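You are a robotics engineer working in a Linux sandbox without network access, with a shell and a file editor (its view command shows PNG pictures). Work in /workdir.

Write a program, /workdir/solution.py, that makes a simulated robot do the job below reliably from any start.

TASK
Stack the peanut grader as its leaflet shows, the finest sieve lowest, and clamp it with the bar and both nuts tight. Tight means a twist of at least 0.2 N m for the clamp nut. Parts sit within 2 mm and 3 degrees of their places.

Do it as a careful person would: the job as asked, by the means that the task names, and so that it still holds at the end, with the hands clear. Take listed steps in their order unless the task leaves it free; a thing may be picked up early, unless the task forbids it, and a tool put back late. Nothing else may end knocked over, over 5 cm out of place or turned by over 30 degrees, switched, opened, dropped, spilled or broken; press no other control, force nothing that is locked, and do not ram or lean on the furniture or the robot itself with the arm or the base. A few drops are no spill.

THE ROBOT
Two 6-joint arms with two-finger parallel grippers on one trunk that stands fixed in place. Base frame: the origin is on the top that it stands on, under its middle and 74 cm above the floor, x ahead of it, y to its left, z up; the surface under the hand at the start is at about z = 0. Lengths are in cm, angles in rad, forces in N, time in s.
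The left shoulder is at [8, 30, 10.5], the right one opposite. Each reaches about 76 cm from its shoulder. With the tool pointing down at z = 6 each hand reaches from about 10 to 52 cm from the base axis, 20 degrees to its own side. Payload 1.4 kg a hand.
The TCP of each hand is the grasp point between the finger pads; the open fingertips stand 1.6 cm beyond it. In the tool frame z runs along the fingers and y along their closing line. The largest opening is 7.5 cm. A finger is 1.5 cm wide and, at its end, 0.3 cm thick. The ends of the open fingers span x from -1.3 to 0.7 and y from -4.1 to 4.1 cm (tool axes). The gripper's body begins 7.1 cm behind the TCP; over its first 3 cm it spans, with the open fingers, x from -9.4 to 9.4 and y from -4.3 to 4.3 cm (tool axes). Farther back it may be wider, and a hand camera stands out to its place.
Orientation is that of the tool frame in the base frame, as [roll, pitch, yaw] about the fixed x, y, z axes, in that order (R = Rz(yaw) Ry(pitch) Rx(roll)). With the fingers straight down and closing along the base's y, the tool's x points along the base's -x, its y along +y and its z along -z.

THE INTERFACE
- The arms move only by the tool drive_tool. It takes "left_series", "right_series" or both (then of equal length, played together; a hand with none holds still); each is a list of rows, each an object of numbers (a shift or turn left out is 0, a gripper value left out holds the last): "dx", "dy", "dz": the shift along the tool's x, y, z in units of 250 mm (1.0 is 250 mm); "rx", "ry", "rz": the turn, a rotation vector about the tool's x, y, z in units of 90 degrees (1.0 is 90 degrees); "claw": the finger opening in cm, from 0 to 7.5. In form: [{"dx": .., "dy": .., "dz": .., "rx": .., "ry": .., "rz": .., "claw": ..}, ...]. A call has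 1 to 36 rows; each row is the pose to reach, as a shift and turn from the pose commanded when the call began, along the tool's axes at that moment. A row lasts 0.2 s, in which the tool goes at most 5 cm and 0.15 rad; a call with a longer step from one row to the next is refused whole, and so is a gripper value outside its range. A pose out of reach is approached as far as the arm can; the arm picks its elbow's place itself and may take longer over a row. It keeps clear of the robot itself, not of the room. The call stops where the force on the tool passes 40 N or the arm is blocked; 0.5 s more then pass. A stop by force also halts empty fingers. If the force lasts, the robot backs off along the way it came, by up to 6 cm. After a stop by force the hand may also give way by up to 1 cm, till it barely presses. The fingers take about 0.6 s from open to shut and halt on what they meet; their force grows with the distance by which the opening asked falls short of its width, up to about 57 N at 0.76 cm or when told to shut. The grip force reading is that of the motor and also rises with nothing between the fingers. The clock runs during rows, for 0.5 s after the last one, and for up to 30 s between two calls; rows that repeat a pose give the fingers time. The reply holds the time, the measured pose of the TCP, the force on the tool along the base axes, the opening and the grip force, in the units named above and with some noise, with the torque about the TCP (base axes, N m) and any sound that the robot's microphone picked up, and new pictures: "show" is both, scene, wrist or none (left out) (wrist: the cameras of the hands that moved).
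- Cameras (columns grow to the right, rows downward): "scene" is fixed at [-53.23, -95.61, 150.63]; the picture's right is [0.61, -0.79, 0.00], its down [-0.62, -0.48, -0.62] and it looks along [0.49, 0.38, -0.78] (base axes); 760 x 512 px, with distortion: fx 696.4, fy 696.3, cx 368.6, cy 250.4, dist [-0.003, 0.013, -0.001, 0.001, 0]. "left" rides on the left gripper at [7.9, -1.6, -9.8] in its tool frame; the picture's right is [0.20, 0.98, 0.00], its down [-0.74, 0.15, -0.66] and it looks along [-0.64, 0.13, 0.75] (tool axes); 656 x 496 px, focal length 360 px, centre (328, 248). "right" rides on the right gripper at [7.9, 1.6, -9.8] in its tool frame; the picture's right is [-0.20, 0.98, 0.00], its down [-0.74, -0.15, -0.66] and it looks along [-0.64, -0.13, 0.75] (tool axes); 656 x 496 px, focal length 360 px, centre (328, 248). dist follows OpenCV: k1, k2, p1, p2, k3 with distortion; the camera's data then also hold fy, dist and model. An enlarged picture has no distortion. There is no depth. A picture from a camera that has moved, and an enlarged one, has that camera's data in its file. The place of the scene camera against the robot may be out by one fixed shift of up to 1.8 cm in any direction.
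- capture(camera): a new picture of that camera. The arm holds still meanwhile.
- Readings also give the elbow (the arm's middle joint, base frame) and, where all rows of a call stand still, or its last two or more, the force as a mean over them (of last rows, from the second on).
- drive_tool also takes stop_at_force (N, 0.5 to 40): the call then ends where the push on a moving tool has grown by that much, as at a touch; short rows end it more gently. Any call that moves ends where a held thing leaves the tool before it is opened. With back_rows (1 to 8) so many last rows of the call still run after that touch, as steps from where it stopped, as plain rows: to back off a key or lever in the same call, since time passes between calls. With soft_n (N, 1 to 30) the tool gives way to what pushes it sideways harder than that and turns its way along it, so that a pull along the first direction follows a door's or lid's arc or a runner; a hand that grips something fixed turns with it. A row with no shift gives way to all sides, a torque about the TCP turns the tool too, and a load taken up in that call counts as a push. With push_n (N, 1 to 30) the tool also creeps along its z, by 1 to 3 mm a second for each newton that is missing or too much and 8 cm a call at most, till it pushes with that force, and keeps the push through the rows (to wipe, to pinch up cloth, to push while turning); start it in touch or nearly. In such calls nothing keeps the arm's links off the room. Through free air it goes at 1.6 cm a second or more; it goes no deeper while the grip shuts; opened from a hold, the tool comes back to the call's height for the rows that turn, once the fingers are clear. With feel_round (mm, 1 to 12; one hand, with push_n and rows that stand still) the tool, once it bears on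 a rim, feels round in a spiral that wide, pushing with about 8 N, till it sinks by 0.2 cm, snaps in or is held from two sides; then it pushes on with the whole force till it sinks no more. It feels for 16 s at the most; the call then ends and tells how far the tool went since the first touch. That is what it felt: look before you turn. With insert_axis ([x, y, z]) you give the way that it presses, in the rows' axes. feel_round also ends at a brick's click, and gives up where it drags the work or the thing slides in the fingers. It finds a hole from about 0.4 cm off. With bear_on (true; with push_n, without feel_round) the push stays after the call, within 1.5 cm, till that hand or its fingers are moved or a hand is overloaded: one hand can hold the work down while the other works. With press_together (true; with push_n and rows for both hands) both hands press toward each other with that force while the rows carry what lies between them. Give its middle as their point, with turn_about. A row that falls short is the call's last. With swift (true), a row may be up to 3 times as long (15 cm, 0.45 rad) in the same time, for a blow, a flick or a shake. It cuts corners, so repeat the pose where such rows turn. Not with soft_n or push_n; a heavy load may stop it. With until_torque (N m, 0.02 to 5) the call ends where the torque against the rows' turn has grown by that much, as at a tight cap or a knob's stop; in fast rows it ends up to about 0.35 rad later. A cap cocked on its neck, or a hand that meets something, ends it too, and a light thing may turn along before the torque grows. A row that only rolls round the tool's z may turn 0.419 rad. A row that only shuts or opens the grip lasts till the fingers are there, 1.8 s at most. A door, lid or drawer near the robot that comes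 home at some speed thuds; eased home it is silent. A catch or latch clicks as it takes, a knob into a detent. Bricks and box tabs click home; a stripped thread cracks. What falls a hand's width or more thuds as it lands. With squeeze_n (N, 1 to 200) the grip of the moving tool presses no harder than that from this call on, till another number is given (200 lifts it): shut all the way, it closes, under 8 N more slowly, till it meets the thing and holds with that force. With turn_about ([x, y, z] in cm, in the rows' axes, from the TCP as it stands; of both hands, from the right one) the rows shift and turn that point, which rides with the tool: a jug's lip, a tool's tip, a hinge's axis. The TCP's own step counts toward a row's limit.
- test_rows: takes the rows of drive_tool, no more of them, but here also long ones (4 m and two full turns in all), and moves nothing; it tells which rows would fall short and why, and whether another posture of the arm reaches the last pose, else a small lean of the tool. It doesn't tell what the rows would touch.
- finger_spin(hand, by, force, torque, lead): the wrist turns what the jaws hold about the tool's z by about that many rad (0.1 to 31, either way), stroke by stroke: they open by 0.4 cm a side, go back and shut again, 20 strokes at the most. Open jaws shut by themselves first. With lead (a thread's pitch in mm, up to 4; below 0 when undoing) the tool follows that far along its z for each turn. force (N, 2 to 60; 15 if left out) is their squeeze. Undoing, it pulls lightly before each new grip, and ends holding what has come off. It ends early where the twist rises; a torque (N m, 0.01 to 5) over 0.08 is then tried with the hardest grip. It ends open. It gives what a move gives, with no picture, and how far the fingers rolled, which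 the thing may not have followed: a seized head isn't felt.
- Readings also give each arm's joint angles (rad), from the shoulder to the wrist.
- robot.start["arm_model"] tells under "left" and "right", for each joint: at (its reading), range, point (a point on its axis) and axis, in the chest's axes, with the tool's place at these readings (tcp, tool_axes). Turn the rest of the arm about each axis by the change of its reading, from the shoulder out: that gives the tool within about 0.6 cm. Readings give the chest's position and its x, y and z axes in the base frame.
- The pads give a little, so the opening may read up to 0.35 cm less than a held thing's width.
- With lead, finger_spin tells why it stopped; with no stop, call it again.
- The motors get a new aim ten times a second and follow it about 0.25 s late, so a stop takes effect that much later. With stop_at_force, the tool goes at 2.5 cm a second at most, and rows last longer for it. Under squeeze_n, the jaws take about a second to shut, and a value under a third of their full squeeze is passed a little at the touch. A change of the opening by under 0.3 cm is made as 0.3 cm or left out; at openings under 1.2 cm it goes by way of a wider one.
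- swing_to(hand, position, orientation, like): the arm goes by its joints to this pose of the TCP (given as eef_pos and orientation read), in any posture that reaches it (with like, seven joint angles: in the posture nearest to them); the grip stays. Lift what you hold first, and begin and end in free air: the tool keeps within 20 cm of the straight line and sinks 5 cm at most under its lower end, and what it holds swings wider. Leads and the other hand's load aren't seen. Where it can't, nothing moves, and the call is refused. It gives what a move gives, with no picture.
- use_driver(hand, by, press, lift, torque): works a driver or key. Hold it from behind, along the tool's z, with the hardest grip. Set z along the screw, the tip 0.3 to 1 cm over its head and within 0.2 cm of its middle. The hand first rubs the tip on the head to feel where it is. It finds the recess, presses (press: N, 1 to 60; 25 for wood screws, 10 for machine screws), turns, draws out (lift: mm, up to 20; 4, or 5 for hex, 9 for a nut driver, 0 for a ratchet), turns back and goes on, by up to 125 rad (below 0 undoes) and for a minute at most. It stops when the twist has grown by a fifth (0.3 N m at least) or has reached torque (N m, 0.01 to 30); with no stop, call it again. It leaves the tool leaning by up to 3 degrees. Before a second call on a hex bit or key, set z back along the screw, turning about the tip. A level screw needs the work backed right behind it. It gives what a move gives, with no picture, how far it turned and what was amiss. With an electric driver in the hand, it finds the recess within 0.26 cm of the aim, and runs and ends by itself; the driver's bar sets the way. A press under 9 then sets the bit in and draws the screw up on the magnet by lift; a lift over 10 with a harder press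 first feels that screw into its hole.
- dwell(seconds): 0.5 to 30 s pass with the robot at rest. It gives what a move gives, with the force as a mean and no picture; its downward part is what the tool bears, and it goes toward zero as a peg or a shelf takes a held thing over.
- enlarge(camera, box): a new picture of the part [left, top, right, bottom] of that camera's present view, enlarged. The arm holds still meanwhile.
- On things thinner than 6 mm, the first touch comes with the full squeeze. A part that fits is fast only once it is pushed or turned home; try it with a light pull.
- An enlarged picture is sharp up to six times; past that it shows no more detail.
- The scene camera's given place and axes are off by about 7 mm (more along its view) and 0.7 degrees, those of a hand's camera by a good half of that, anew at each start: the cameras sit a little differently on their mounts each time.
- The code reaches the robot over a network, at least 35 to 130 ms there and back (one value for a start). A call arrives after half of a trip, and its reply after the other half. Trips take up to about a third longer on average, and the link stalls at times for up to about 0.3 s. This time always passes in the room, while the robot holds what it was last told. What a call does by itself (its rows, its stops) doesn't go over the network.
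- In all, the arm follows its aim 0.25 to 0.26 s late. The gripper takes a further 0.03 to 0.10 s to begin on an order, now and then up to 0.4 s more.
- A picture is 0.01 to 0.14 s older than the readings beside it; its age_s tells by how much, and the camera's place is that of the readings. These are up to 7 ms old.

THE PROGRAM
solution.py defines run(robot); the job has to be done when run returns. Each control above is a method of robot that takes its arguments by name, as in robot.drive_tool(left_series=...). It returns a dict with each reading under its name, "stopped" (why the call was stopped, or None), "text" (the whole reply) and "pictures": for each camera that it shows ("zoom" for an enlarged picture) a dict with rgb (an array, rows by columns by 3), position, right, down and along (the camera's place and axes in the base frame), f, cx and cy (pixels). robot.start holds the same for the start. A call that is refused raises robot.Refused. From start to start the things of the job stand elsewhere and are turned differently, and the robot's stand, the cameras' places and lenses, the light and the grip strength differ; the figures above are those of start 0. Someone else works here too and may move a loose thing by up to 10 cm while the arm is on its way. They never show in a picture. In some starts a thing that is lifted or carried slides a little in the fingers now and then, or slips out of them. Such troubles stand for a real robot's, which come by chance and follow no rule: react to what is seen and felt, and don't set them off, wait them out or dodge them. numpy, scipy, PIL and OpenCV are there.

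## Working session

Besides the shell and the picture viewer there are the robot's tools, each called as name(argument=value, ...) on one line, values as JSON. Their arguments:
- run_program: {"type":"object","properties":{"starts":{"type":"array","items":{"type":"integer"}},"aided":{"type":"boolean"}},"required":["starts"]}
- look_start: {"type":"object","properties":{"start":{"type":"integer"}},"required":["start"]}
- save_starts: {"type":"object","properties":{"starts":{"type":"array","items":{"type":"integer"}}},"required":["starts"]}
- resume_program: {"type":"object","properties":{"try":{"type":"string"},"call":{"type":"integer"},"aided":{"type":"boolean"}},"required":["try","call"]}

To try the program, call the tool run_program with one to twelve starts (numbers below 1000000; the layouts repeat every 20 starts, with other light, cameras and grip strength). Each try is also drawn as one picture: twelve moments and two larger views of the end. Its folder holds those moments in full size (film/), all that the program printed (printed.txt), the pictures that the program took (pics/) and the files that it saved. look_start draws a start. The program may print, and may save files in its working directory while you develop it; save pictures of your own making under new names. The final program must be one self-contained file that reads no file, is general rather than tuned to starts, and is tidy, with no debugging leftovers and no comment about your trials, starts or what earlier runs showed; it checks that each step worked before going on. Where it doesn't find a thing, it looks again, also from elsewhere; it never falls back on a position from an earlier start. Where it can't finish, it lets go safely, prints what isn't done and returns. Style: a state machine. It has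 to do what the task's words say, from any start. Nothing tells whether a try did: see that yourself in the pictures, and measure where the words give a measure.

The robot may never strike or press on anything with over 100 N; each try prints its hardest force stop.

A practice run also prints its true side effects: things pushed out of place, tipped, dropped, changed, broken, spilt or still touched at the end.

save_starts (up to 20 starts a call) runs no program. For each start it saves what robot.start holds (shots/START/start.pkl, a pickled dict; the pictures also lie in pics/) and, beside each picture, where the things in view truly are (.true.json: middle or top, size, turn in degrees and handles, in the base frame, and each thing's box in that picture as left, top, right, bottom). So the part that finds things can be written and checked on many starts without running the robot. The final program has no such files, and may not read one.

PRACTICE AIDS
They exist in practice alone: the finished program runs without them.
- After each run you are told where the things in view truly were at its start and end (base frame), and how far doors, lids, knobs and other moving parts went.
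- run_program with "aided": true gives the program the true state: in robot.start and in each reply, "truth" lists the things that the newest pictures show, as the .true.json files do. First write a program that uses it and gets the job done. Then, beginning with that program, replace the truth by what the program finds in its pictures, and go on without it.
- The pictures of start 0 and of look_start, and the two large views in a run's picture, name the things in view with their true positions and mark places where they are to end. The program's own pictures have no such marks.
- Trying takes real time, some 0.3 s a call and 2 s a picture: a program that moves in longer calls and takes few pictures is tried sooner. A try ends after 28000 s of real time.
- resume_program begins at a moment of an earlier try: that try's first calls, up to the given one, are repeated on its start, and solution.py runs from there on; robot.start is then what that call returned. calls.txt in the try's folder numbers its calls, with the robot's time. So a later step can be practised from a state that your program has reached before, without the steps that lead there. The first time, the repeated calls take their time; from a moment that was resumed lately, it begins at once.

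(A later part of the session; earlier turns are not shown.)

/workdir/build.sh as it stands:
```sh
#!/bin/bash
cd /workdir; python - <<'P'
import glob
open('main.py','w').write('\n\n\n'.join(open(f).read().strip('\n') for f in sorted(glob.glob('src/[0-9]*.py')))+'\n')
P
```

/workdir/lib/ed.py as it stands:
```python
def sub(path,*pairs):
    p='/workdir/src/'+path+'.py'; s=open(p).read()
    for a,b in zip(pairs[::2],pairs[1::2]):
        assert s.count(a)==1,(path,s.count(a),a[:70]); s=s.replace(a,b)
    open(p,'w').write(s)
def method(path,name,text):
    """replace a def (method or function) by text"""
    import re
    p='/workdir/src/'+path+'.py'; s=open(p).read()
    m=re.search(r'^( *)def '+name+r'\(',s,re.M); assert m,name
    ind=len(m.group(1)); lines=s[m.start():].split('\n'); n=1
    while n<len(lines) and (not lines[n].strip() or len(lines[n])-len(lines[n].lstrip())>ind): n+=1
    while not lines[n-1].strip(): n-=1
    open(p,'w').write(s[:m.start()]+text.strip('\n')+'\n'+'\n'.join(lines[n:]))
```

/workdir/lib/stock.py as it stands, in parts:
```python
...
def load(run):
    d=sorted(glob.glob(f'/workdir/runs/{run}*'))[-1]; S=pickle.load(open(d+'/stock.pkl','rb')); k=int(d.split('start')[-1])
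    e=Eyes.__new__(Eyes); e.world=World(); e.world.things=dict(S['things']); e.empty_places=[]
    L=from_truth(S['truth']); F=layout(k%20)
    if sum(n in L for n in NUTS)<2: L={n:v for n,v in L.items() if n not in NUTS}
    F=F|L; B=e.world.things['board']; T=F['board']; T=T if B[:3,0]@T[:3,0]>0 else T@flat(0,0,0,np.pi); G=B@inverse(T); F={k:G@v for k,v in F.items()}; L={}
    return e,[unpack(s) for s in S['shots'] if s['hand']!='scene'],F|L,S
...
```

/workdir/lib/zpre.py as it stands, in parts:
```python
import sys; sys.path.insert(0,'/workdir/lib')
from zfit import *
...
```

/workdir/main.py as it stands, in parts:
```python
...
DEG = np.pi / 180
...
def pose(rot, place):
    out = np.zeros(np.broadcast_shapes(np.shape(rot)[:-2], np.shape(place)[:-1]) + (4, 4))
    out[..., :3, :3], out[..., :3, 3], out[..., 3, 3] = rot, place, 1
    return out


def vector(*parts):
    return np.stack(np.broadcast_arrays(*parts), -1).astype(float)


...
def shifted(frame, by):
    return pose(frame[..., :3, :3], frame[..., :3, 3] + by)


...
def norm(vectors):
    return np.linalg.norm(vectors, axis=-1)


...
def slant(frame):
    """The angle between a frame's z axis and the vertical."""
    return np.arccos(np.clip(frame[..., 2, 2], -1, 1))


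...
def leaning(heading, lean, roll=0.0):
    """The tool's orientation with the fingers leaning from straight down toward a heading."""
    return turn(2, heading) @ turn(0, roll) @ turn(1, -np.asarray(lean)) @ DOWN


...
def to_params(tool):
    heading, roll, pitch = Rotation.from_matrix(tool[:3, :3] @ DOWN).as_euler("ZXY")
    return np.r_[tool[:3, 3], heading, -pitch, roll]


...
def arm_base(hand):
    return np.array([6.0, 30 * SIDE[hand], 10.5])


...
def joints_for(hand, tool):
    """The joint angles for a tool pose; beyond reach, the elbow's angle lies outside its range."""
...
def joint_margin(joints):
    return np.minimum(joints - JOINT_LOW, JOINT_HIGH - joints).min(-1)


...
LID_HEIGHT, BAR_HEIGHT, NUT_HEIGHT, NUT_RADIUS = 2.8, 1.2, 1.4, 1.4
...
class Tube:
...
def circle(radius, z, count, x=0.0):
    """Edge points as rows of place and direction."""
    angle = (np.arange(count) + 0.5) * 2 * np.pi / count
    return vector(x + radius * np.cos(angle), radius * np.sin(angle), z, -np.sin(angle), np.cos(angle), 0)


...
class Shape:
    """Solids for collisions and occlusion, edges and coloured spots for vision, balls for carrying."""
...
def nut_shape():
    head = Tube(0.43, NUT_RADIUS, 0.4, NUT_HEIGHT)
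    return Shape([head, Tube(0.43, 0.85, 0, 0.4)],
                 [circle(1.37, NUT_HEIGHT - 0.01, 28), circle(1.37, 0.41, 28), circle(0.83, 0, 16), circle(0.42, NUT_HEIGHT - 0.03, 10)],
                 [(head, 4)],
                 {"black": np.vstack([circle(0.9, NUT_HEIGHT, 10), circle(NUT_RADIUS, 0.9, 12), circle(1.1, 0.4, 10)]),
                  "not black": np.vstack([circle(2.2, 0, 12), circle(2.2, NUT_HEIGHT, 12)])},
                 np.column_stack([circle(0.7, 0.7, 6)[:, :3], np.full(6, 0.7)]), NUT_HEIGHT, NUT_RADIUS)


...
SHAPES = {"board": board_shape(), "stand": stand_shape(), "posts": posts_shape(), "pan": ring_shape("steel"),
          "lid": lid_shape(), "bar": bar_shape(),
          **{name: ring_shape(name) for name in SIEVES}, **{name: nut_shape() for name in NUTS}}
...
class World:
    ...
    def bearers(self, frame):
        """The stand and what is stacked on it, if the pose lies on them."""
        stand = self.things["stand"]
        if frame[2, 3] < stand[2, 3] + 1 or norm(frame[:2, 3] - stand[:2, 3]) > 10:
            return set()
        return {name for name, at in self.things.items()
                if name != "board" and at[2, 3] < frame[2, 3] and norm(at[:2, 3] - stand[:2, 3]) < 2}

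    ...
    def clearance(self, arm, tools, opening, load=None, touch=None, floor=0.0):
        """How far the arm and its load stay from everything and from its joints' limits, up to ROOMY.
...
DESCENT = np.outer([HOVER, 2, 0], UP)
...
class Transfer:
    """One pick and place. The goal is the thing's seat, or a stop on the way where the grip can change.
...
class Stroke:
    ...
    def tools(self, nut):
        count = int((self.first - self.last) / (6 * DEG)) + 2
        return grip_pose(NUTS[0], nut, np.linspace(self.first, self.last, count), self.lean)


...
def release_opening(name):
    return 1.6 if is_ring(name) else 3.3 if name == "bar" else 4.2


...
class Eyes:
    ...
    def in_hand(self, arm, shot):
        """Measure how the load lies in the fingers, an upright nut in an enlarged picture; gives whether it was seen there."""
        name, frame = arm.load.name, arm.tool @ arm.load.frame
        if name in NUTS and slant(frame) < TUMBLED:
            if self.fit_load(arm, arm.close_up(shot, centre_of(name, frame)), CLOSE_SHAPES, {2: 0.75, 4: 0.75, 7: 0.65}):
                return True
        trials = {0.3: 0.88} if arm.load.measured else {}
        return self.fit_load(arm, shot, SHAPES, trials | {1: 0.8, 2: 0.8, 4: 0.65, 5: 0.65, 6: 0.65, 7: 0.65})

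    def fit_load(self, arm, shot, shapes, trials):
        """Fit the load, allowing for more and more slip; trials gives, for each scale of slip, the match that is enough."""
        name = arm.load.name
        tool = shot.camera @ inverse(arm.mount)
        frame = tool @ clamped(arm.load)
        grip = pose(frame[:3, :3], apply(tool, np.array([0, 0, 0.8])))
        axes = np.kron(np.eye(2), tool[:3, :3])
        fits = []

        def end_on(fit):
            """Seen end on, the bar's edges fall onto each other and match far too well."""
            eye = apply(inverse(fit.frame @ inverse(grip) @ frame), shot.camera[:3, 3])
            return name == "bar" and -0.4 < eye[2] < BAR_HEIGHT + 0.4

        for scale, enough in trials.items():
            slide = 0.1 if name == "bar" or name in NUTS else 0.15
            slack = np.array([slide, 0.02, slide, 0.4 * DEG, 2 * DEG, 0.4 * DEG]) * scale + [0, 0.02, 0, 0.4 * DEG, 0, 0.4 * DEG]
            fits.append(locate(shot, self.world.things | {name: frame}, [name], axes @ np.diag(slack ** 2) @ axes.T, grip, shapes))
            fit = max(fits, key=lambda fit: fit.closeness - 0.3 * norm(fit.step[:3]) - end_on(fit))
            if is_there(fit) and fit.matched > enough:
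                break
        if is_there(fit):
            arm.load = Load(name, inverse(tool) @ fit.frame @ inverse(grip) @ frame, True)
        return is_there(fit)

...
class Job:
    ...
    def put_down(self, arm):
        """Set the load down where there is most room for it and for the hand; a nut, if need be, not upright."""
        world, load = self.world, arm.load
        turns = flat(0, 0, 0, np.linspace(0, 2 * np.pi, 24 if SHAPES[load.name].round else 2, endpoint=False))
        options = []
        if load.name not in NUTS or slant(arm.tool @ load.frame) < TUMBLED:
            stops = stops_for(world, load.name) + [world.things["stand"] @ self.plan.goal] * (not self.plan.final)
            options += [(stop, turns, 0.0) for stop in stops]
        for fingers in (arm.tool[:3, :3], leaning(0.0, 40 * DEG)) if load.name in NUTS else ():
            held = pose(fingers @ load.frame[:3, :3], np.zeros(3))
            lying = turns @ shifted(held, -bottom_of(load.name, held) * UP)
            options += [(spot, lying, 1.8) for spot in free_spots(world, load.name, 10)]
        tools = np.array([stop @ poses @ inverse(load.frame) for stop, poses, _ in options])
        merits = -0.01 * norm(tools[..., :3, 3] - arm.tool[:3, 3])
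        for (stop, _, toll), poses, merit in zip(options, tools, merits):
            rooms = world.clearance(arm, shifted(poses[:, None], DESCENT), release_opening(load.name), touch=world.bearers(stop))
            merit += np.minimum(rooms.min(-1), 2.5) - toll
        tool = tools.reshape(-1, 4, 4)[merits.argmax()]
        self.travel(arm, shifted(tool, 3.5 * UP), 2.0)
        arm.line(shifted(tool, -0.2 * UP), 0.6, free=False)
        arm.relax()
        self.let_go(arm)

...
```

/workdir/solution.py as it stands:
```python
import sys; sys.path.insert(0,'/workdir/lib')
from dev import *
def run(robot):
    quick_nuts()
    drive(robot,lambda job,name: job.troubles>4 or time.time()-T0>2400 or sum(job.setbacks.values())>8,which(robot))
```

```bash
cd /workdir && grep -n "FULL_OPENING" src/*; awk 'length>135' main.py; PYTHONPATH=lib python - <<'EOF'
from ed import *
sub('70_eyes','''        trials = {0.3: 0.88} if arm.load.measured else {}
        return self.fit_load(arm, shot, SHAPES, trials | {''','''        slips = {0.3: 0.88} if arm.load.measured else {}
        return self.fit_load(arm, shot, SHAPES, slips | {''',
'def fit_load(self, arm, shot, shapes, trials):','def fit_load(self, arm, shot, shapes, slips):',
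'slip; trials gives, for each scale of slip, the match that is enough.','slip; slips gives, for each scale of it, the match that is enough.',
'in trials.items()','in slips.items()')
sub('80_job','''        merits = -0.01 * norm(tools[..., :3, 3] - arm.tool[:3, 3])
        for (stop, _, toll), poses, merit in zip(options, tools, merits):
            rooms = world.clearance(arm, shifted(poses[:, None], DESCENT), release_opening(load.name), touch=world.bearers(stop))
            merit += np.minimum(rooms.min(-1), 2.5) - toll
        tool = tools.reshape(-1, 4, 4)[merits.argmax()]
''','''        merits = []
        for (stop, _, toll), poses in zip(options, tools):
            rooms = world.clearance(arm, shifted(poses[:, None], DESCENT), release_opening(load.name), touch=world.bearers(stop))
            merits.append(np.minimum(rooms.min(-1), 2.5) - toll - 0.01 * norm(poses[:, :3, 3] - arm.tool[:3, 3]))
        tool = tools.reshape(-1, 4, 4)[np.argmax(merits)]
''')
EOF
sed -n 1,12p src/10_geometry.py; grep -n "FULL_OPENING" -B3 -A3 src/10_geometry.py
```

```text
src/10_geometry.py:125:FULL_OPENING = 7.5
                 [circle(1.37, NUT_HEIGHT - 0.01, 28), circle(1.37, 0.41, 28), circle(0.83, 0, 16), circle(0.42, NUT_HEIGHT - 0.03, 10)],
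    tools = pose(leaning(swing, (height - 3) * 1.3 * DEG), arm_base(arm.hand) + vector(30 * np.cos(swing), 30 * np.sin(swing), height - 10.5))
            if norm(error[:2]) < tolerance + 0.015 * attempt and abs(error[2]) < 0.25 and norm(error[3:]) < (1.2 + 0.4 * attempt) * DEG:
# ---------------------------------------------------------------------------------------------------
# Geometry. All functions take single poses or stacks of them.

DOWN = np.diag([-1.0, 1.0, -1.0])
UP = np.array([0.0, 0.0, 1.0])


def turn(axis, angle):
    """The rotation about the x, y or z axis (0, 1, 2)."""
    i, j = (axis + 1) % 3, (axis + 2) % 3
    rot = np.zeros(np.shape(angle) + (3, 3))
    rot[..., axis, axis] = 1
122-UPPER_ARM, FOREARM, FOREARM_BEND, WRIST, HAND, HAND_OFFSET = 26.4, 25.224, 0.2402, 7.4, 16.62, 4.41
123-JOINT_LOW = np.array([-2.583, -1.536, 0.45, -1.536, 0.035, -2.059])
124-JOINT_HIGH = np.array([3.019, 2.059, 3.054, 1.536, 3.107, 2.059])
125:FULL_OPENING = 7.5
126-
127-
128-def arm_base(hand):
```

```bash
cd /workdir && sed -i '/^FULL_OPENING/d' src/10_geometry.py && PYTHONPATH=lib python - <<'EOF'
from ed import *
sub('20_shapes','''    return Shape([head, Tube(0.43, 0.85, 0, 0.4)],
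                 [circle(1.37, NUT_HEIGHT - 0.01, 28), circle(1.37, 0.41, 28), circle(0.83, 0, 16), circle(0.42, NUT_HEIGHT - 0.03, 10)],
                 [(head, 4)],
''','''    edges = [circle(1.37, NUT_HEIGHT - 0.01, 28), circle(1.37, 0.41, 28), circle(0.83, 0, 16), circle(0.42, NUT_HEIGHT - 0.03, 10)]
    return Shape([head, Tube(0.43, 0.85, 0, 0.4)], edges, [(head, 4)],
''')
sub('40_plans','''    tools = pose(leaning(swing, (height - 3) * 1.3 * DEG), arm_base(arm.hand) + vector(30 * np.cos(swing), 30 * np.sin(swing), height - 10.5))
''','''    places = arm_base(arm.hand) + vector(30 * np.cos(swing), 30 * np.sin(swing), height - 10.5)
    tools = pose(leaning(swing, (height - 3) * 1.3 * DEG), places)
''')
sub('80_job','''            if norm(error[:2]) < tolerance + 0.015 * attempt and abs(error[2]) < 0.25 and norm(error[3:]) < (1.2 + 0.4 * attempt) * DEG:
''','''            is_square = norm(error[3:]) < (1.2 + 0.4 * attempt) * DEG
            if is_square and norm(error[:2]) < tolerance + 0.015 * attempt and abs(error[2]) < 0.25:
''')
EOF
./build.sh; grep -n "def rest_pose" -A10 src/40_plans.py; cat > /tmp/pd.py <<'EOF'
import sys,pickle,glob,time; sys.path.insert(0,'/workdir'); sys.path.insert(0,'/workdir/lib')
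from main import *
np.set_printoptions(precision=2,suppress=True,linewidth=200)
class A:
    def follow(s,t,free=True): s.tool=np.asarray(t)[-1]; print('  follow',len(t),to_params(s.tool),'margin',joint_margin(joints_for(s.hand,np.asarray(t))-s.offsets).min().round(2))
    def line(s,g,*a,**k): s.follow([g])
    def relax(s): pass
    def open(s,o): s.opening=o; print('  load lies',(s.tool@s.load.frame)[:3,3],'slant',slant(s.tool@s.load.frame)/DEG)
for f in ['runs/046_start129/route787.pkl']+sorted(glob.glob('runs/045_start109/route*.pkl'))[:1]+glob.glob('runs/032_start4/route*.pkl'):
    things,built,arms,hand,goal,want=pickle.load(open(f,'rb'))
    W=World({},things,built)
    for h,(t,o,m,op,l) in arms.items():
        a=A(); a.hand,a.tool,a.offsets,a.mount,a.opening,a.load=h,t,o,m,op,l; W.arms[h]=a
    a=W.arms[hand]; print(f,a.load and a.load.name)
    if a.load is None: continue
    j=Job.__new__(Job); j.world=W; j.name=a.load.name; j.plan=Transfer(j.name,a,0,0,0,np.eye(4),np.eye(4),True); j.make_way=lambda a:None
    t=time.time()
    try: j.put_down(a)
    except Trouble as e: print('  TROUBLE',e)
    print('  cpu',time.time()-t)
EOF
python /tmp/pd.py
```

```text
307:def rest_pose(world, arm):
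308-    """A pose out of the other arm's way, swung as far outward as there is room."""
309-    height = 18.0 if "board" in world.things else 28.0
310-    swing = SIDE[arm.hand] * np.array([45, 35, 25, 15, 5, 0, -10]) * DEG
311-    places = arm_base(arm.hand) + vector(30 * np.cos(swing), 30 * np.sin(swing), height - 10.5)
312-    tools = pose(leaning(swing, (height - 3) * 1.3 * DEG), places)
313-    return tools[np.argmax(np.minimum(world.clearance(arm, tools, 2.4), 3.0))]
runs/046_start129/route787.pkl second nut
  follow 19 [36.93  9.7   6.   -0.76  0.7   0.  ] margin 0.84
  follow 1 [36.93  9.7   2.3  -0.76  0.7   0.  ] margin 0.77
  load lies [35.93 10.64  2.22] slant 75.10203326478566
  follow 1 [36.93  9.7   4.8  -0.76  0.7   0.  ] margin 0.83
  cpu 0.09520292282104492
runs/045_start109/route637.pkl second nut
  follow 8 [34.95 11.17  6.44 -0.14  0.67  0.  ] margin 0.49
  follow 1 [34.95 11.17  2.74 -0.14  0.67  0.  ] margin 0.62
  load lies [35.81 11.04  2.41] slant 179.01057295491688
  follow 1 [34.95 11.17  5.24 -0.14  0.67  0.  ] margin 0.53
  cpu 0.08693671226501465
runs/032_start4/route541.pkl None
```

```bash
cd /workdir && cp -r src src_bak_049 && cp main.py solution.py && cp main.py final_049.py && python -c "import solution; print('ok')" && md5sum solution.py && df -h /workdir | tail -1
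```

```text
ok
09cb83ce315d6b5d4c6028aae1421aa9  solution.py
/dev/vda        252G   16G   66G  19% /
```

run_program(starts=[209,212,213,201,217,210,203], aided=false)

```text
start 209: the program ran to its end; ended at 2137 s after 1153 calls; force stops 0; side effects: none; picture: runs/049_start209/film.png
truly, at the start (base frame, cm): grader stand middle [43.3, -3.4, 11.4], turned 5.0 degrees; catch pan middle [28.5, -17.0, 2.9], turned -90.0 degrees; blue sieve middle [45.0, 30.5, 2.9], turned -90.0 degrees; green sieve middle [50.2, -30.4, 2.9], turned 28.0 degrees; yellow sieve middle [32.1, 21.2, 2.9], turned -169.0 degrees; red sieve middle [30.8, 37.4, 2.9], turned -173.0 degrees; grader lid middle [29.4, -30.4, 2.6], turned 36.0 degrees; clamp bar middle [13.0, -9.5, 0.6], turned -87.0 degrees; clamp nut middle [54.7, 30.8, 1.3], turned 149.0 degrees; clamp nut middle [39.5, -23.7, 1.9], turned 9.0 degrees; peanut grader board middle [37.0, 0.0, 0.6], turned -90.0 degrees; peanut grader leaflet middle [64.2, 0.0, 13.3], turned -90.0 degrees
truly, at the end (base frame, cm): grader stand middle [43.3, -3.4, 11.4], turned 5.0 degrees; catch pan middle [43.3, -3.4, 4.3], turned -99.0 degrees; blue sieve middle [43.3, -3.4, 7.1], turned -56.0 degrees; green sieve middle [43.3, -3.5, 9.8], turned 61.0 degrees; yellow sieve middle [43.4, -3.4, 12.6], turned -180.0 degrees; red sieve middle [43.5, -3.5, 15.3], turned 144.0 degrees; grader lid middle [43.5, -3.5, 17.8], turned 81.0 degrees; clamp bar middle [43.4, -3.4, 19.8], turned -174.0 degrees; clamp nut middle [50.3, -2.8, 21.1], turned 42.0 degrees; clamp nut middle [36.4, -4.1, 21.1], turned 73.0 degrees
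The grader is stacked and clamped.

start 212: the program ran to its end; ended at 2204 s after 1257 calls; force stops 0; side effects: none; picture: runs/049_start212/film.png
truly, at the start (base frame, cm): grader stand middle [41.5, 6.8, 11.4], turned -177.0 degrees; catch pan middle [29.3, -19.5, 2.9], turned 16.0 degrees; blue sieve middle [47.6, 31.2, 2.9], turned 30.0 degrees; green sieve middle [46.9, -33.5, 2.9], turned -17.0 degrees; yellow sieve middle [23.0, 16.7, 2.9], turned -2.0 degrees; red sieve middle [25.2, 30.0, 2.9], turned -54.0 degrees; grader lid middle [28.8, -41.4, 2.2], turned 118.0 degrees; clamp bar middle [15.6, -0.4, 0.6], turned -99.0 degrees; clamp nut middle [44.5, -23.0, 1.9], turned -146.0 degrees; peanut grader board middle [35.6, -0.8, 0.6], turned -90.0 degrees; peanut grader leaflet middle [64.4, -9.6, 13.3], turned -90.0 degrees
truly, at the end (base frame, cm): grader stand middle [41.6, 6.7, 11.4], turned -178.0 degrees; catch pan middle [41.5, 6.8, 4.3], turned 17.0 degrees; blue sieve middle [41.5, 6.7, 7.1], turned 8.0 degrees; green sieve middle [41.5, 6.7, 9.8], turned 20.0 degrees; yellow sieve middle [41.5, 6.7, 12.6], turned -38.0 degrees; red sieve middle [41.5, 6.7, 15.3], turned -43.0 degrees; grader lid middle [41.5, 6.7, 17.8], turned -98.0 degrees; clamp bar middle [41.5, 6.7, 19.8], turned 2.0 degrees; clamp nut middle [48.5, 7.0, 21.1], turned -4.0 degrees; clamp nut middle [34.6, 6.5, 21.1], turned -57.0 degrees
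The grader is stacked and clamped.

start 213: the program ran to its end; ended at 1794 s after 959 calls; force stops 0; side effects: none; picture: runs/049_start213/film.png
truly, at the start (base frame, cm): grader stand middle [37.7, 1.9, 11.4], turned -5.0 degrees; catch pan middle [20.3, -15.6, 2.9], turned 24.0 degrees; blue sieve middle [41.9, 16.8, 2.9], turned 163.0 degrees; green sieve middle [42.8, -33.4, 2.9], turned -4.0 degrees; yellow sieve middle [25.5, 18.4, 2.9], turned -176.0 degrees; red sieve middle [42.5, 35.6, 2.9], turned 75.0 degrees; grader lid middle [27.2, -38.0, 2.4], turned 115.0 degrees; clamp bar middle [24.0, 1.0, 1.8], turned -89.0 degrees; clamp nut middle [54.3, 31.1, 1.4], turned 79.0 degrees; clamp nut middle [35.2, -17.3, 1.9], turned 60.0 degrees; peanut grader board middle [36.5, 1.2, 0.6], turned -89.0 degrees; peanut grader leaflet middle [64.7, 2.7, 13.3], turned -90.0 degrees
truly, at the end (base frame, cm): grader stand middle [37.7, 1.9, 11.4], turned -5.0 degrees; catch pan middle [37.7, 1.9, 4.3], turned -37.0 degrees; blue sieve middle [37.7, 1.9, 7.1], turned 166.0 degrees; green sieve middle [37.6, 1.9, 9.8], turned 43.0 degrees; yellow sieve middle [37.5, 2.0, 12.6], turned -150.0 degrees; red sieve middle [37.5, 2.0, 15.3], turned 69.0 degrees; grader lid middle [37.5, 1.9, 17.8], turned -115.0 degrees; clamp bar middle [37.7, 1.9, 19.8], turned -4.0 degrees; clamp nut middle [44.6, 1.3, 21.1], turned -66.0 degrees; clamp nut middle [30.7, 2.5, 21.1], turned 103.0 degrees
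The grader is stacked and clamped.

start 201: the program ran to its end; ended at 1886 s after 1024 calls; force stops 0; side effects: none; picture: runs/049_start201/film.png
truly, at the start (base frame, cm): grader stand middle [35.4, -6.5, 11.4], turned 179.0 degrees; catch pan middle [23.5, -22.0, 2.9], turned -90.0 degrees; blue sieve middle [39.3, 22.7, 2.9], turned 20.0 degrees; green sieve middle [44.6, -38.3, 2.9], turned -175.0 degrees; yellow sieve middle [19.4, 12.9, 2.9], turned -96.0 degrees; red sieve middle [20.4, 26.8, 2.9], turned 58.0 degrees; grader lid middle [22.3, -37.4, 2.6], turned -174.0 degrees; clamp bar middle [11.4, -4.2, 0.6], turned -93.0 degrees; clamp nut middle [29.5, 16.0, 1.9], turned 23.0 degrees; clamp nut middle [42.6, -17.7, 1.9], turned 136.0 degrees; peanut grader board middle [32.0, -5.0, 0.6], turned -90.0 degrees; peanut grader leaflet middle [59.2, -5.0, 13.3], turned -90.0 degrees
truly, at the end (base frame, cm): grader stand middle [35.4, -6.5, 11.4], turned 179.0 degrees; catch pan middle [35.4, -6.4, 4.3], turned -67.0 degrees; blue sieve middle [35.5, -6.4, 7.1], turned 26.0 degrees; green sieve middle [35.5, -6.4, 9.8], turned -128.0 degrees; yellow sieve middle [35.4, -6.4, 12.6], turned -137.0 degrees; red sieve middle [35.4, -6.4, 15.3], turned 84.0 degrees; grader lid middle [35.5, -6.3, 17.8], turned -58.0 degrees; clamp bar middle [35.4, -6.5, 19.8], turned 179.0 degrees; clamp nut middle [42.4, -6.6, 21.1], turned -56.0 degrees; clamp nut middle [28.4, -6.3, 21.1], turned 104.0 degrees
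The grader is stacked and clamped.

start 217: the program ran to its end; ended at 1799 s after 911 calls; force stops 0; side effects: none; picture: runs/049_start217/film.png
truly, at the start (base frame, cm): grader stand middle [37.7, 0.1, 11.4], turned -159.0 degrees; catch pan middle [26.9, -15.9, 2.9], turned -88.0 degrees; blue sieve middle [48.8, 35.4, 2.9], turned -74.0 degrees; green sieve middle [41.5, -31.1, 2.9], turned 1.0 degrees; yellow sieve middle [23.9, 22.7, 2.9], turned -35.0 degrees; red sieve middle [35.3, 38.0, 2.9], turned 84.0 degrees; grader lid middle [24.6, -34.6, 2.6], turned -177.0 degrees; clamp bar middle [15.7, -12.2, 0.6], turned 85.0 degrees; clamp nut middle [44.8, 13.1, 1.9], turned 158.0 degrees; clamp nut middle [46.8, -15.2, 1.9], turned -3.0 degrees; peanut grader board middle [34.7, 1.5, 0.6], turned -88.0 degrees; peanut grader leaflet middle [64.7, 0.3, 13.3], turned -89.0 degrees
truly, at the end (base frame, cm): grader stand middle [37.7, 0.1, 11.4], turned -159.0 degrees; catch pan middle [37.7, 0.1, 4.3], turned -94.0 degrees; blue sieve middle [37.7, 0.0, 7.1], turned -74.0 degrees; green sieve middle [37.7, 0.0, 9.8], turned 34.0 degrees; yellow sieve middle [37.7, 0.1, 12.6], turned -53.0 degrees; red sieve middle [37.7, 0.2, 15.3], turned 71.0 degrees; grader lid middle [37.7, 0.2, 17.8], turned -77.0 degrees; clamp bar middle [37.7, 0.1, 19.8], turned -159.0 degrees; clamp nut middle [31.2, -2.4, 21.1], turned -155.0 degrees; clamp nut middle [44.3, 2.6, 21.1], turned 80.0 degrees
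The grader is stacked and clamped.

start 210: the program ran to its end; ended at 1561 s after 787 calls; force stops 0; side effects: none; picture: runs/049_start210/film.png
truly, at the start (base frame, cm): grader stand middle [43.9, 0.8, 11.4], turned -84.0 degrees; catch pan middle [24.1, -17.2, 2.9], turned 56.0 degrees; blue sieve middle [50.0, 29.8, 2.9], turned 145.0 degrees; green sieve middle [48.7, -34.6, 2.9], turned -105.0 degrees; yellow sieve middle [19.9, 16.8, 2.9], turned -63.0 degrees; red sieve middle [30.9, 39.1, 2.7], turned -109.0 degrees; grader lid middle [26.0, -37.4, 2.6], turned -13.0 degrees; clamp bar middle [26.2, 0.8, 1.8], turned -36.0 degrees; clamp nut middle [35.6, 16.3, 1.9], turned -125.0 degrees; clamp nut middle [47.6, -13.1, 1.9], turned 146.0 degrees; peanut grader board middle [35.0, 0.0, 0.6], turned -91.0 degrees; peanut grader leaflet middle [64.2, 0.0, 13.3], turned -90.0 degrees
truly, at the end (base frame, cm): grader stand middle [43.9, 0.8, 11.4], turned -84.0 degrees; catch pan middle [43.9, 0.8, 4.3], turned 67.0 degrees; blue sieve middle [43.9, 0.7, 7.1], turned 82.0 degrees; green sieve middle [43.9, 0.7, 9.8], turned -35.0 degrees; yellow sieve middle [43.9, 0.7, 12.6], turned -104.0 degrees; red sieve middle [43.9, 0.7, 15.3], turned 176.0 degrees; grader lid middle [44.0, 0.7, 17.8], turned 62.0 degrees; clamp bar middle [43.8, 0.7, 19.8], turned -84.0 degrees; clamp nut middle [43.2, 7.8, 21.1], turned -106.0 degrees; clamp nut middle [44.6, -6.2, 21.1], turned 138.0 degrees
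The grader is stacked and clamped.

start 203: the program ran to its end; ended at 1858 s after 1002 calls; force stops 0; side effects: none; picture: runs/049_start203/film.png
truly, at the start (base frame, cm): grader stand middle [40.1, -14.3, 11.4], turned -48.0 degrees; catch pan middle [20.4, -15.1, 2.9], turned -30.0 degrees; blue sieve middle [48.6, 15.0, 2.9], turned -99.0 degrees; green sieve middle [46.6, -49.0, 2.9], turned -52.0 degrees; yellow sieve middle [19.1, 1.1, 2.9], turned 163.0 degrees; red sieve middle [25.5, 16.5, 2.9], turned -166.0 degrees; grader lid middle [27.5, -38.9, 2.6], turned 94.0 degrees; clamp bar middle [15.6, -38.7, 0.6], turned -101.0 degrees; clamp nut middle [37.7, 15.6, 1.9], turned -121.0 degrees; clamp nut middle [38.0, -33.7, 1.9], turned 49.0 degrees; peanut grader board middle [35.1, -18.0, 0.6], turned -88.0 degrees; peanut grader leaflet middle [64.2, -20.0, 13.3], turned -90.0 degrees
truly, at the end (base frame, cm): grader stand middle [40.2, -14.2, 11.4], turned -48.0 degrees; catch pan middle [40.1, -14.2, 4.3], turned -111.0 degrees; blue sieve middle [40.1, -14.2, 7.1], turned 165.0 degrees; green sieve middle [40.0, -14.2, 9.8], turned -49.0 degrees; yellow sieve middle [40.0, -14.2, 12.6], turned 84.0 degrees; red sieve middle [40.1, -14.2, 15.3], turned 94.0 degrees; grader lid middle [40.1, -14.2, 17.8], turned -179.0 degrees; clamp bar middle [40.2, -14.2, 19.8], turned -49.0 degrees; clamp nut middle [44.8, -19.5, 21.1], turned -130.0 degrees; clamp nut middle [35.5, -9.0, 21.1], turned 110.0 degrees; peanut grader board middle [35.1, -18.0, 0.6], turned -88.0 degrees
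The grader is stacked and clamped.
```

```bash
cd /workdir; cat lib/stacktrack.py; python lib/stacktrack.py 045 046 2>&1 | cut -c1-230 | head -120; ls runs/049_start209 runs/049_start209/film | head -40; ls runs/049_start209/pics | wc -l
```

```text
import sys,glob,pickle,re; sys.path.insert(0,'/workdir/lib')
from dev import *
for run in sys.argv[1:]:
    d=glob.glob(f'/workdir/runs/{run}*')[0]; last=None; known={}; print(run)
    states=[(int(n),s) for s,n in re.findall(r'^(\w+ [\w ]+) \[(\d+)\]',open(d+'/log.txt').read(),re.M)]
    for f in sorted(glob.glob(d+'/s[0-9]*.pkl'),key=lambda f:int(f.split('/s')[-1][:-4])):
        S=pickle.load(open(f,'rb'))
        if not S['truth']: continue
        known|=from_truth(S['truth'])
        if 'lid' not in known or known['lid'][2,3]<15 or norm(known['lid'][:2,3]-known['stand'][:2,3])>1 or known['lid'][2,3]>16.45: continue
        b=np.array(known['stand'][:2,3]); base=b if last is None else base
        now=' '.join(f"{n[:3]}({known[n][0,3]-base[0]:+.1f},{known[n][1,3]-base[1]:+.1f},{bearing(known[n][:3,0])/DEG:.0f})" for n in ('stand',)+STACK+('bar',) if n in known and norm(known[n][:2,3]-b)<1).replace('+0.0','0').replace('-0.0','0').replace('0.','.')
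        if now!=last: print('  ',S['call'],[s for n,s in states if n<S['call']][-1][:16],now)
        last=now
045
   253 lower lid sta(0,0,-91) pan(-.1,0,-21) blu(-.1,0,-166) gre(-.1,0,-117) yel(0,0,-75) red(0,0,-105) lid(0,+.1,-158)
   272 carry bar sta(0,0,-91) pan(-.1,0,-21) blu(-.1,0,-166) gre(-.1,0,-117) yel(0,0,-75) red(0,0,-105) lid(0,+.1,-158) bar(-.1,+.2,138)
   280 align bar sta(0,0,-91) pan(-.1,0,-21) blu(-.1,0,-166) gre(-.1,0,-117) yel(0,0,-75) red(0,0,-105) lid(0,+.1,-158) bar(-.1,+.1,138)
   296 grasp bar sta(0,0,-91) pan(-.1,0,-21) blu(-.1,0,-166) gre(-.1,0,-117) yel(0,0,-75) red(0,0,-105) lid(0,0,-158) bar(-.3,-.2,140)
   298 carry bar sta(0,0,-91) pan(-.1,0,-21) blu(-.1,0,-166) gre(-.1,0,-117) yel(0,0,-75) red(0,0,-105) lid(0,0,-158)
   309 thread bar sta(0,0,-91) pan(-.1,0,-21) blu(-.1,0,-166) gre(-.1,0,-117) yel(0,0,-75) red(0,0,-105) lid(0,0,-158) bar(+.1,+.2,89)
   316 thread bar sta(0,0,-91) pan(-.1,0,-21) blu(-.1,0,-166) gre(-.1,0,-117) yel(0,0,-75) red(0,0,-105) lid(0,0,-158) bar(+.1,0,89)
   323 thread bar sta(0,0,-91) pan(-.1,0,-21) blu(-.1,0,-166) gre(-.1,0,-117) yel(0,0,-75) red(0,0,-105) lid(0,0,-158) bar(-.1,0,89)
   328 let_down bar sta(0,0,-91) pan(-.1,0,-21) blu(-.1,0,-166) gre(-.1,0,-117) yel(0,0,-75) red(0,0,-105) lid(0,0,-158) bar(0,0,89)
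   367 start_nut first  sta(0,+.1,-92) pan(-.1,0,-21) blu(-.1,0,-166) gre(-.1,+.1,-117) yel(-.1,+.1,-75) red(0,0,-105) lid(0,0,-158) bar(0,+.1,89)
   432 turn_nut first n sta(0,+.1,-92) pan(-.1,0,-21) blu(-.1,0,-166) gre(-.1,0,-117) yel(-.1,+.1,-75) red(0,0,-105) lid(0,0,-158) bar(0,+.1,89)
   619 start_nut second sta(0,+.1,-92) pan(-.1,0,-21) blu(-.1,0,-166) gre(-.1,+.1,-117) yel(-.1,+.1,-75) red(0,0,-105) lid(0,0,-158) bar(0,+.1,89)
   812 turn_nut second  sta(0,+.1,-92) pan(-.1,0,-21) blu(-.1,0,-166) gre(-.1,0,-117) yel(-.1,+.1,-75) red(0,0,-105) lid(0,0,-158) bar(0,+.1,89)
   843 turn_nut second  sta(0,0,-92) pan(-.1,0,-21) blu(-.1,0,-166) gre(-.1,0,-117) yel(-.1,+.1,-75) red(0,0,-105) lid(0,0,-158) bar(0,+.1,89)
046
   266 lower lid sta(0,0,-51) pan(0,-.1,-123) blu(-.1,-.1,173) gre(-.1,0,-18) yel(-.1,-.1,101) red(-.1,-.1,125) lid(-.1,-.1,-83)
   289 carry bar sta(0,0,-51) pan(0,-.1,-123) blu(-.1,-.1,173) gre(-.1,0,-18) yel(-.1,-.1,101) red(-.1,-.1,125) lid(-.1,-.1,-83) bar(-.4,0,169)
   297 align bar sta(0,0,-51) pan(0,-.1,-123) blu(-.1,-.1,173) gre(-.1,0,-18) yel(-.1,-.1,101) red(-.1,-.1,125) lid(-.1,-.1,-83) bar(-.2,-.1,169)
   299 lower bar sta(0,0,-51) pan(0,-.1,-123) blu(-.1,-.1,173) gre(-.1,0,-18) yel(-.1,-.1,101) red(-.1,-.1,125) lid(-.1,0,-83) bar(-.1,+.1,169)
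   303 release bar sta(0,0,-51) pan(0,-.1,-123) blu(-.1,-.1,173) gre(-.1,0,-18) yel(-.1,-.1,101) red(-.1,-.1,125) lid(-.1,0,-83) bar(0,+.1,169)
   314 grasp bar sta(0,0,-51) pan(0,-.1,-123) blu(-.1,-.1,173) gre(-.1,0,-18) yel(-.1,-.1,101) red(-.1,-.1,125) lid(-.1,-.1,-83) bar(0,+.1,169)
   316 carry bar sta(0,0,-51) pan(0,-.1,-123) blu(-.1,-.1,173) gre(-.1,0,-18) yel(-.1,-.1,101) red(-.1,-.1,125) lid(-.1,-.1,-83)
   330 thread bar sta(0,0,-51) pan(0,-.1,-123) blu(-.1,-.1,173) gre(-.1,0,-18) yel(-.1,-.1,101) red(-.1,-.1,125) lid(-.1,-.1,-83) bar(0,+.3,130)
   337 thread bar sta(0,0,-51) pan(0,-.1,-123) blu(-.1,-.1,173) gre(-.1,0,-18) yel(-.1,-.1,101) red(-.1,-.1,125) lid(-.1,-.1,-83) bar(-.1,0,129)
   339 thread bar sta(0,0,-51) pan(0,-.1,-123) blu(-.1,-.1,173) gre(-.1,0,-18) yel(-.1,-.1,101) red(-.1,-.1,125) lid(-.1,-.1,-83) bar(-.1,-.1,129)
   342 let_down bar sta(0,0,-51) pan(0,-.1,-123) blu(-.1,-.1,173) gre(-.1,0,-18) yel(-.1,-.1,101) red(-.1,-.1,125) lid(-.1,-.1,-83) bar(0,-.1,129)
   344 let_down bar sta(0,0,-51) pan(0,-.1,-123) blu(-.1,-.1,173) gre(-.1,0,-18) yel(-.1,-.1,101) red(-.1,-.1,125) lid(-.1,-.1,-83) bar(-.1,0,129)
   346 let_down bar sta(0,0,-51) pan(0,-.1,-123) blu(-.1,-.1,173) gre(-.1,0,-18) yel(-.1,-.1,101) red(-.1,-.1,125) lid(-.1,-.1,-83) bar(0,0,129)
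   351 inspect bar sta(0,0,-51) pan(0,-.1,-123) blu(-.1,-.1,173) gre(-.1,0,-18) yel(-.1,-.1,101) red(-.1,-.1,125) lid(-.1,-.1,-83) bar(0,+.1,129)
   403 start_nut first  sta(0,0,-51) pan(0,-.1,-123) blu(-.1,-.1,173) gre(-.1,0,-18) yel(-.1,-.1,101) red(-.1,-.1,125) lid(-.1,-.1,-83) bar(-.1,0,129)
   507 turn_nut first n sta(0,0,-51) pan(0,-.1,-123) blu(-.1,-.1,173) gre(-.1,0,-18) yel(-.1,-.1,101) red(-.1,-.1,124) lid(-.1,-.1,-83) bar(-.1,0,129)
   604 start_nut second sta(0,0,-51) pan(0,-.1,-123) blu(-.1,-.1,173) gre(-.1,-.1,-18) yel(-.1,-.1,101) red(-.1,-.1,125) lid(-.1,-.1,-83) bar(-.1,0,129)
   610 inspect second n sta(0,0,-51) pan(0,-.1,-123) blu(-.1,-.1,173) gre(-.1,0,-18) yel(-.1,-.1,101) red(-.1,-.1,124) lid(-.1,-.1,-83) bar(-.1,0,129)
   653 turn_nut second  sta(0,0,-51) pan(0,-.1,-123) blu(-.1,-.1,173) gre(-.1,-.1,-18) yel(-.1,-.1,101) red(-.1,-.1,124) lid(-.1,-.1,-83) bar(-.1,0,129)
runs/049_start209:
calls.txt
film
film.png
pics
printed.txt
solution.py

runs/049_start209/film:
00_0s.png
01_65s.png
02_120s.png
03_202s.png
04_321s.png
05_497s.png
06_768s.png
07_1003s.png
08_1236s.png
09_1450s.png
10_1783s.png
11_2137s.png
464
```

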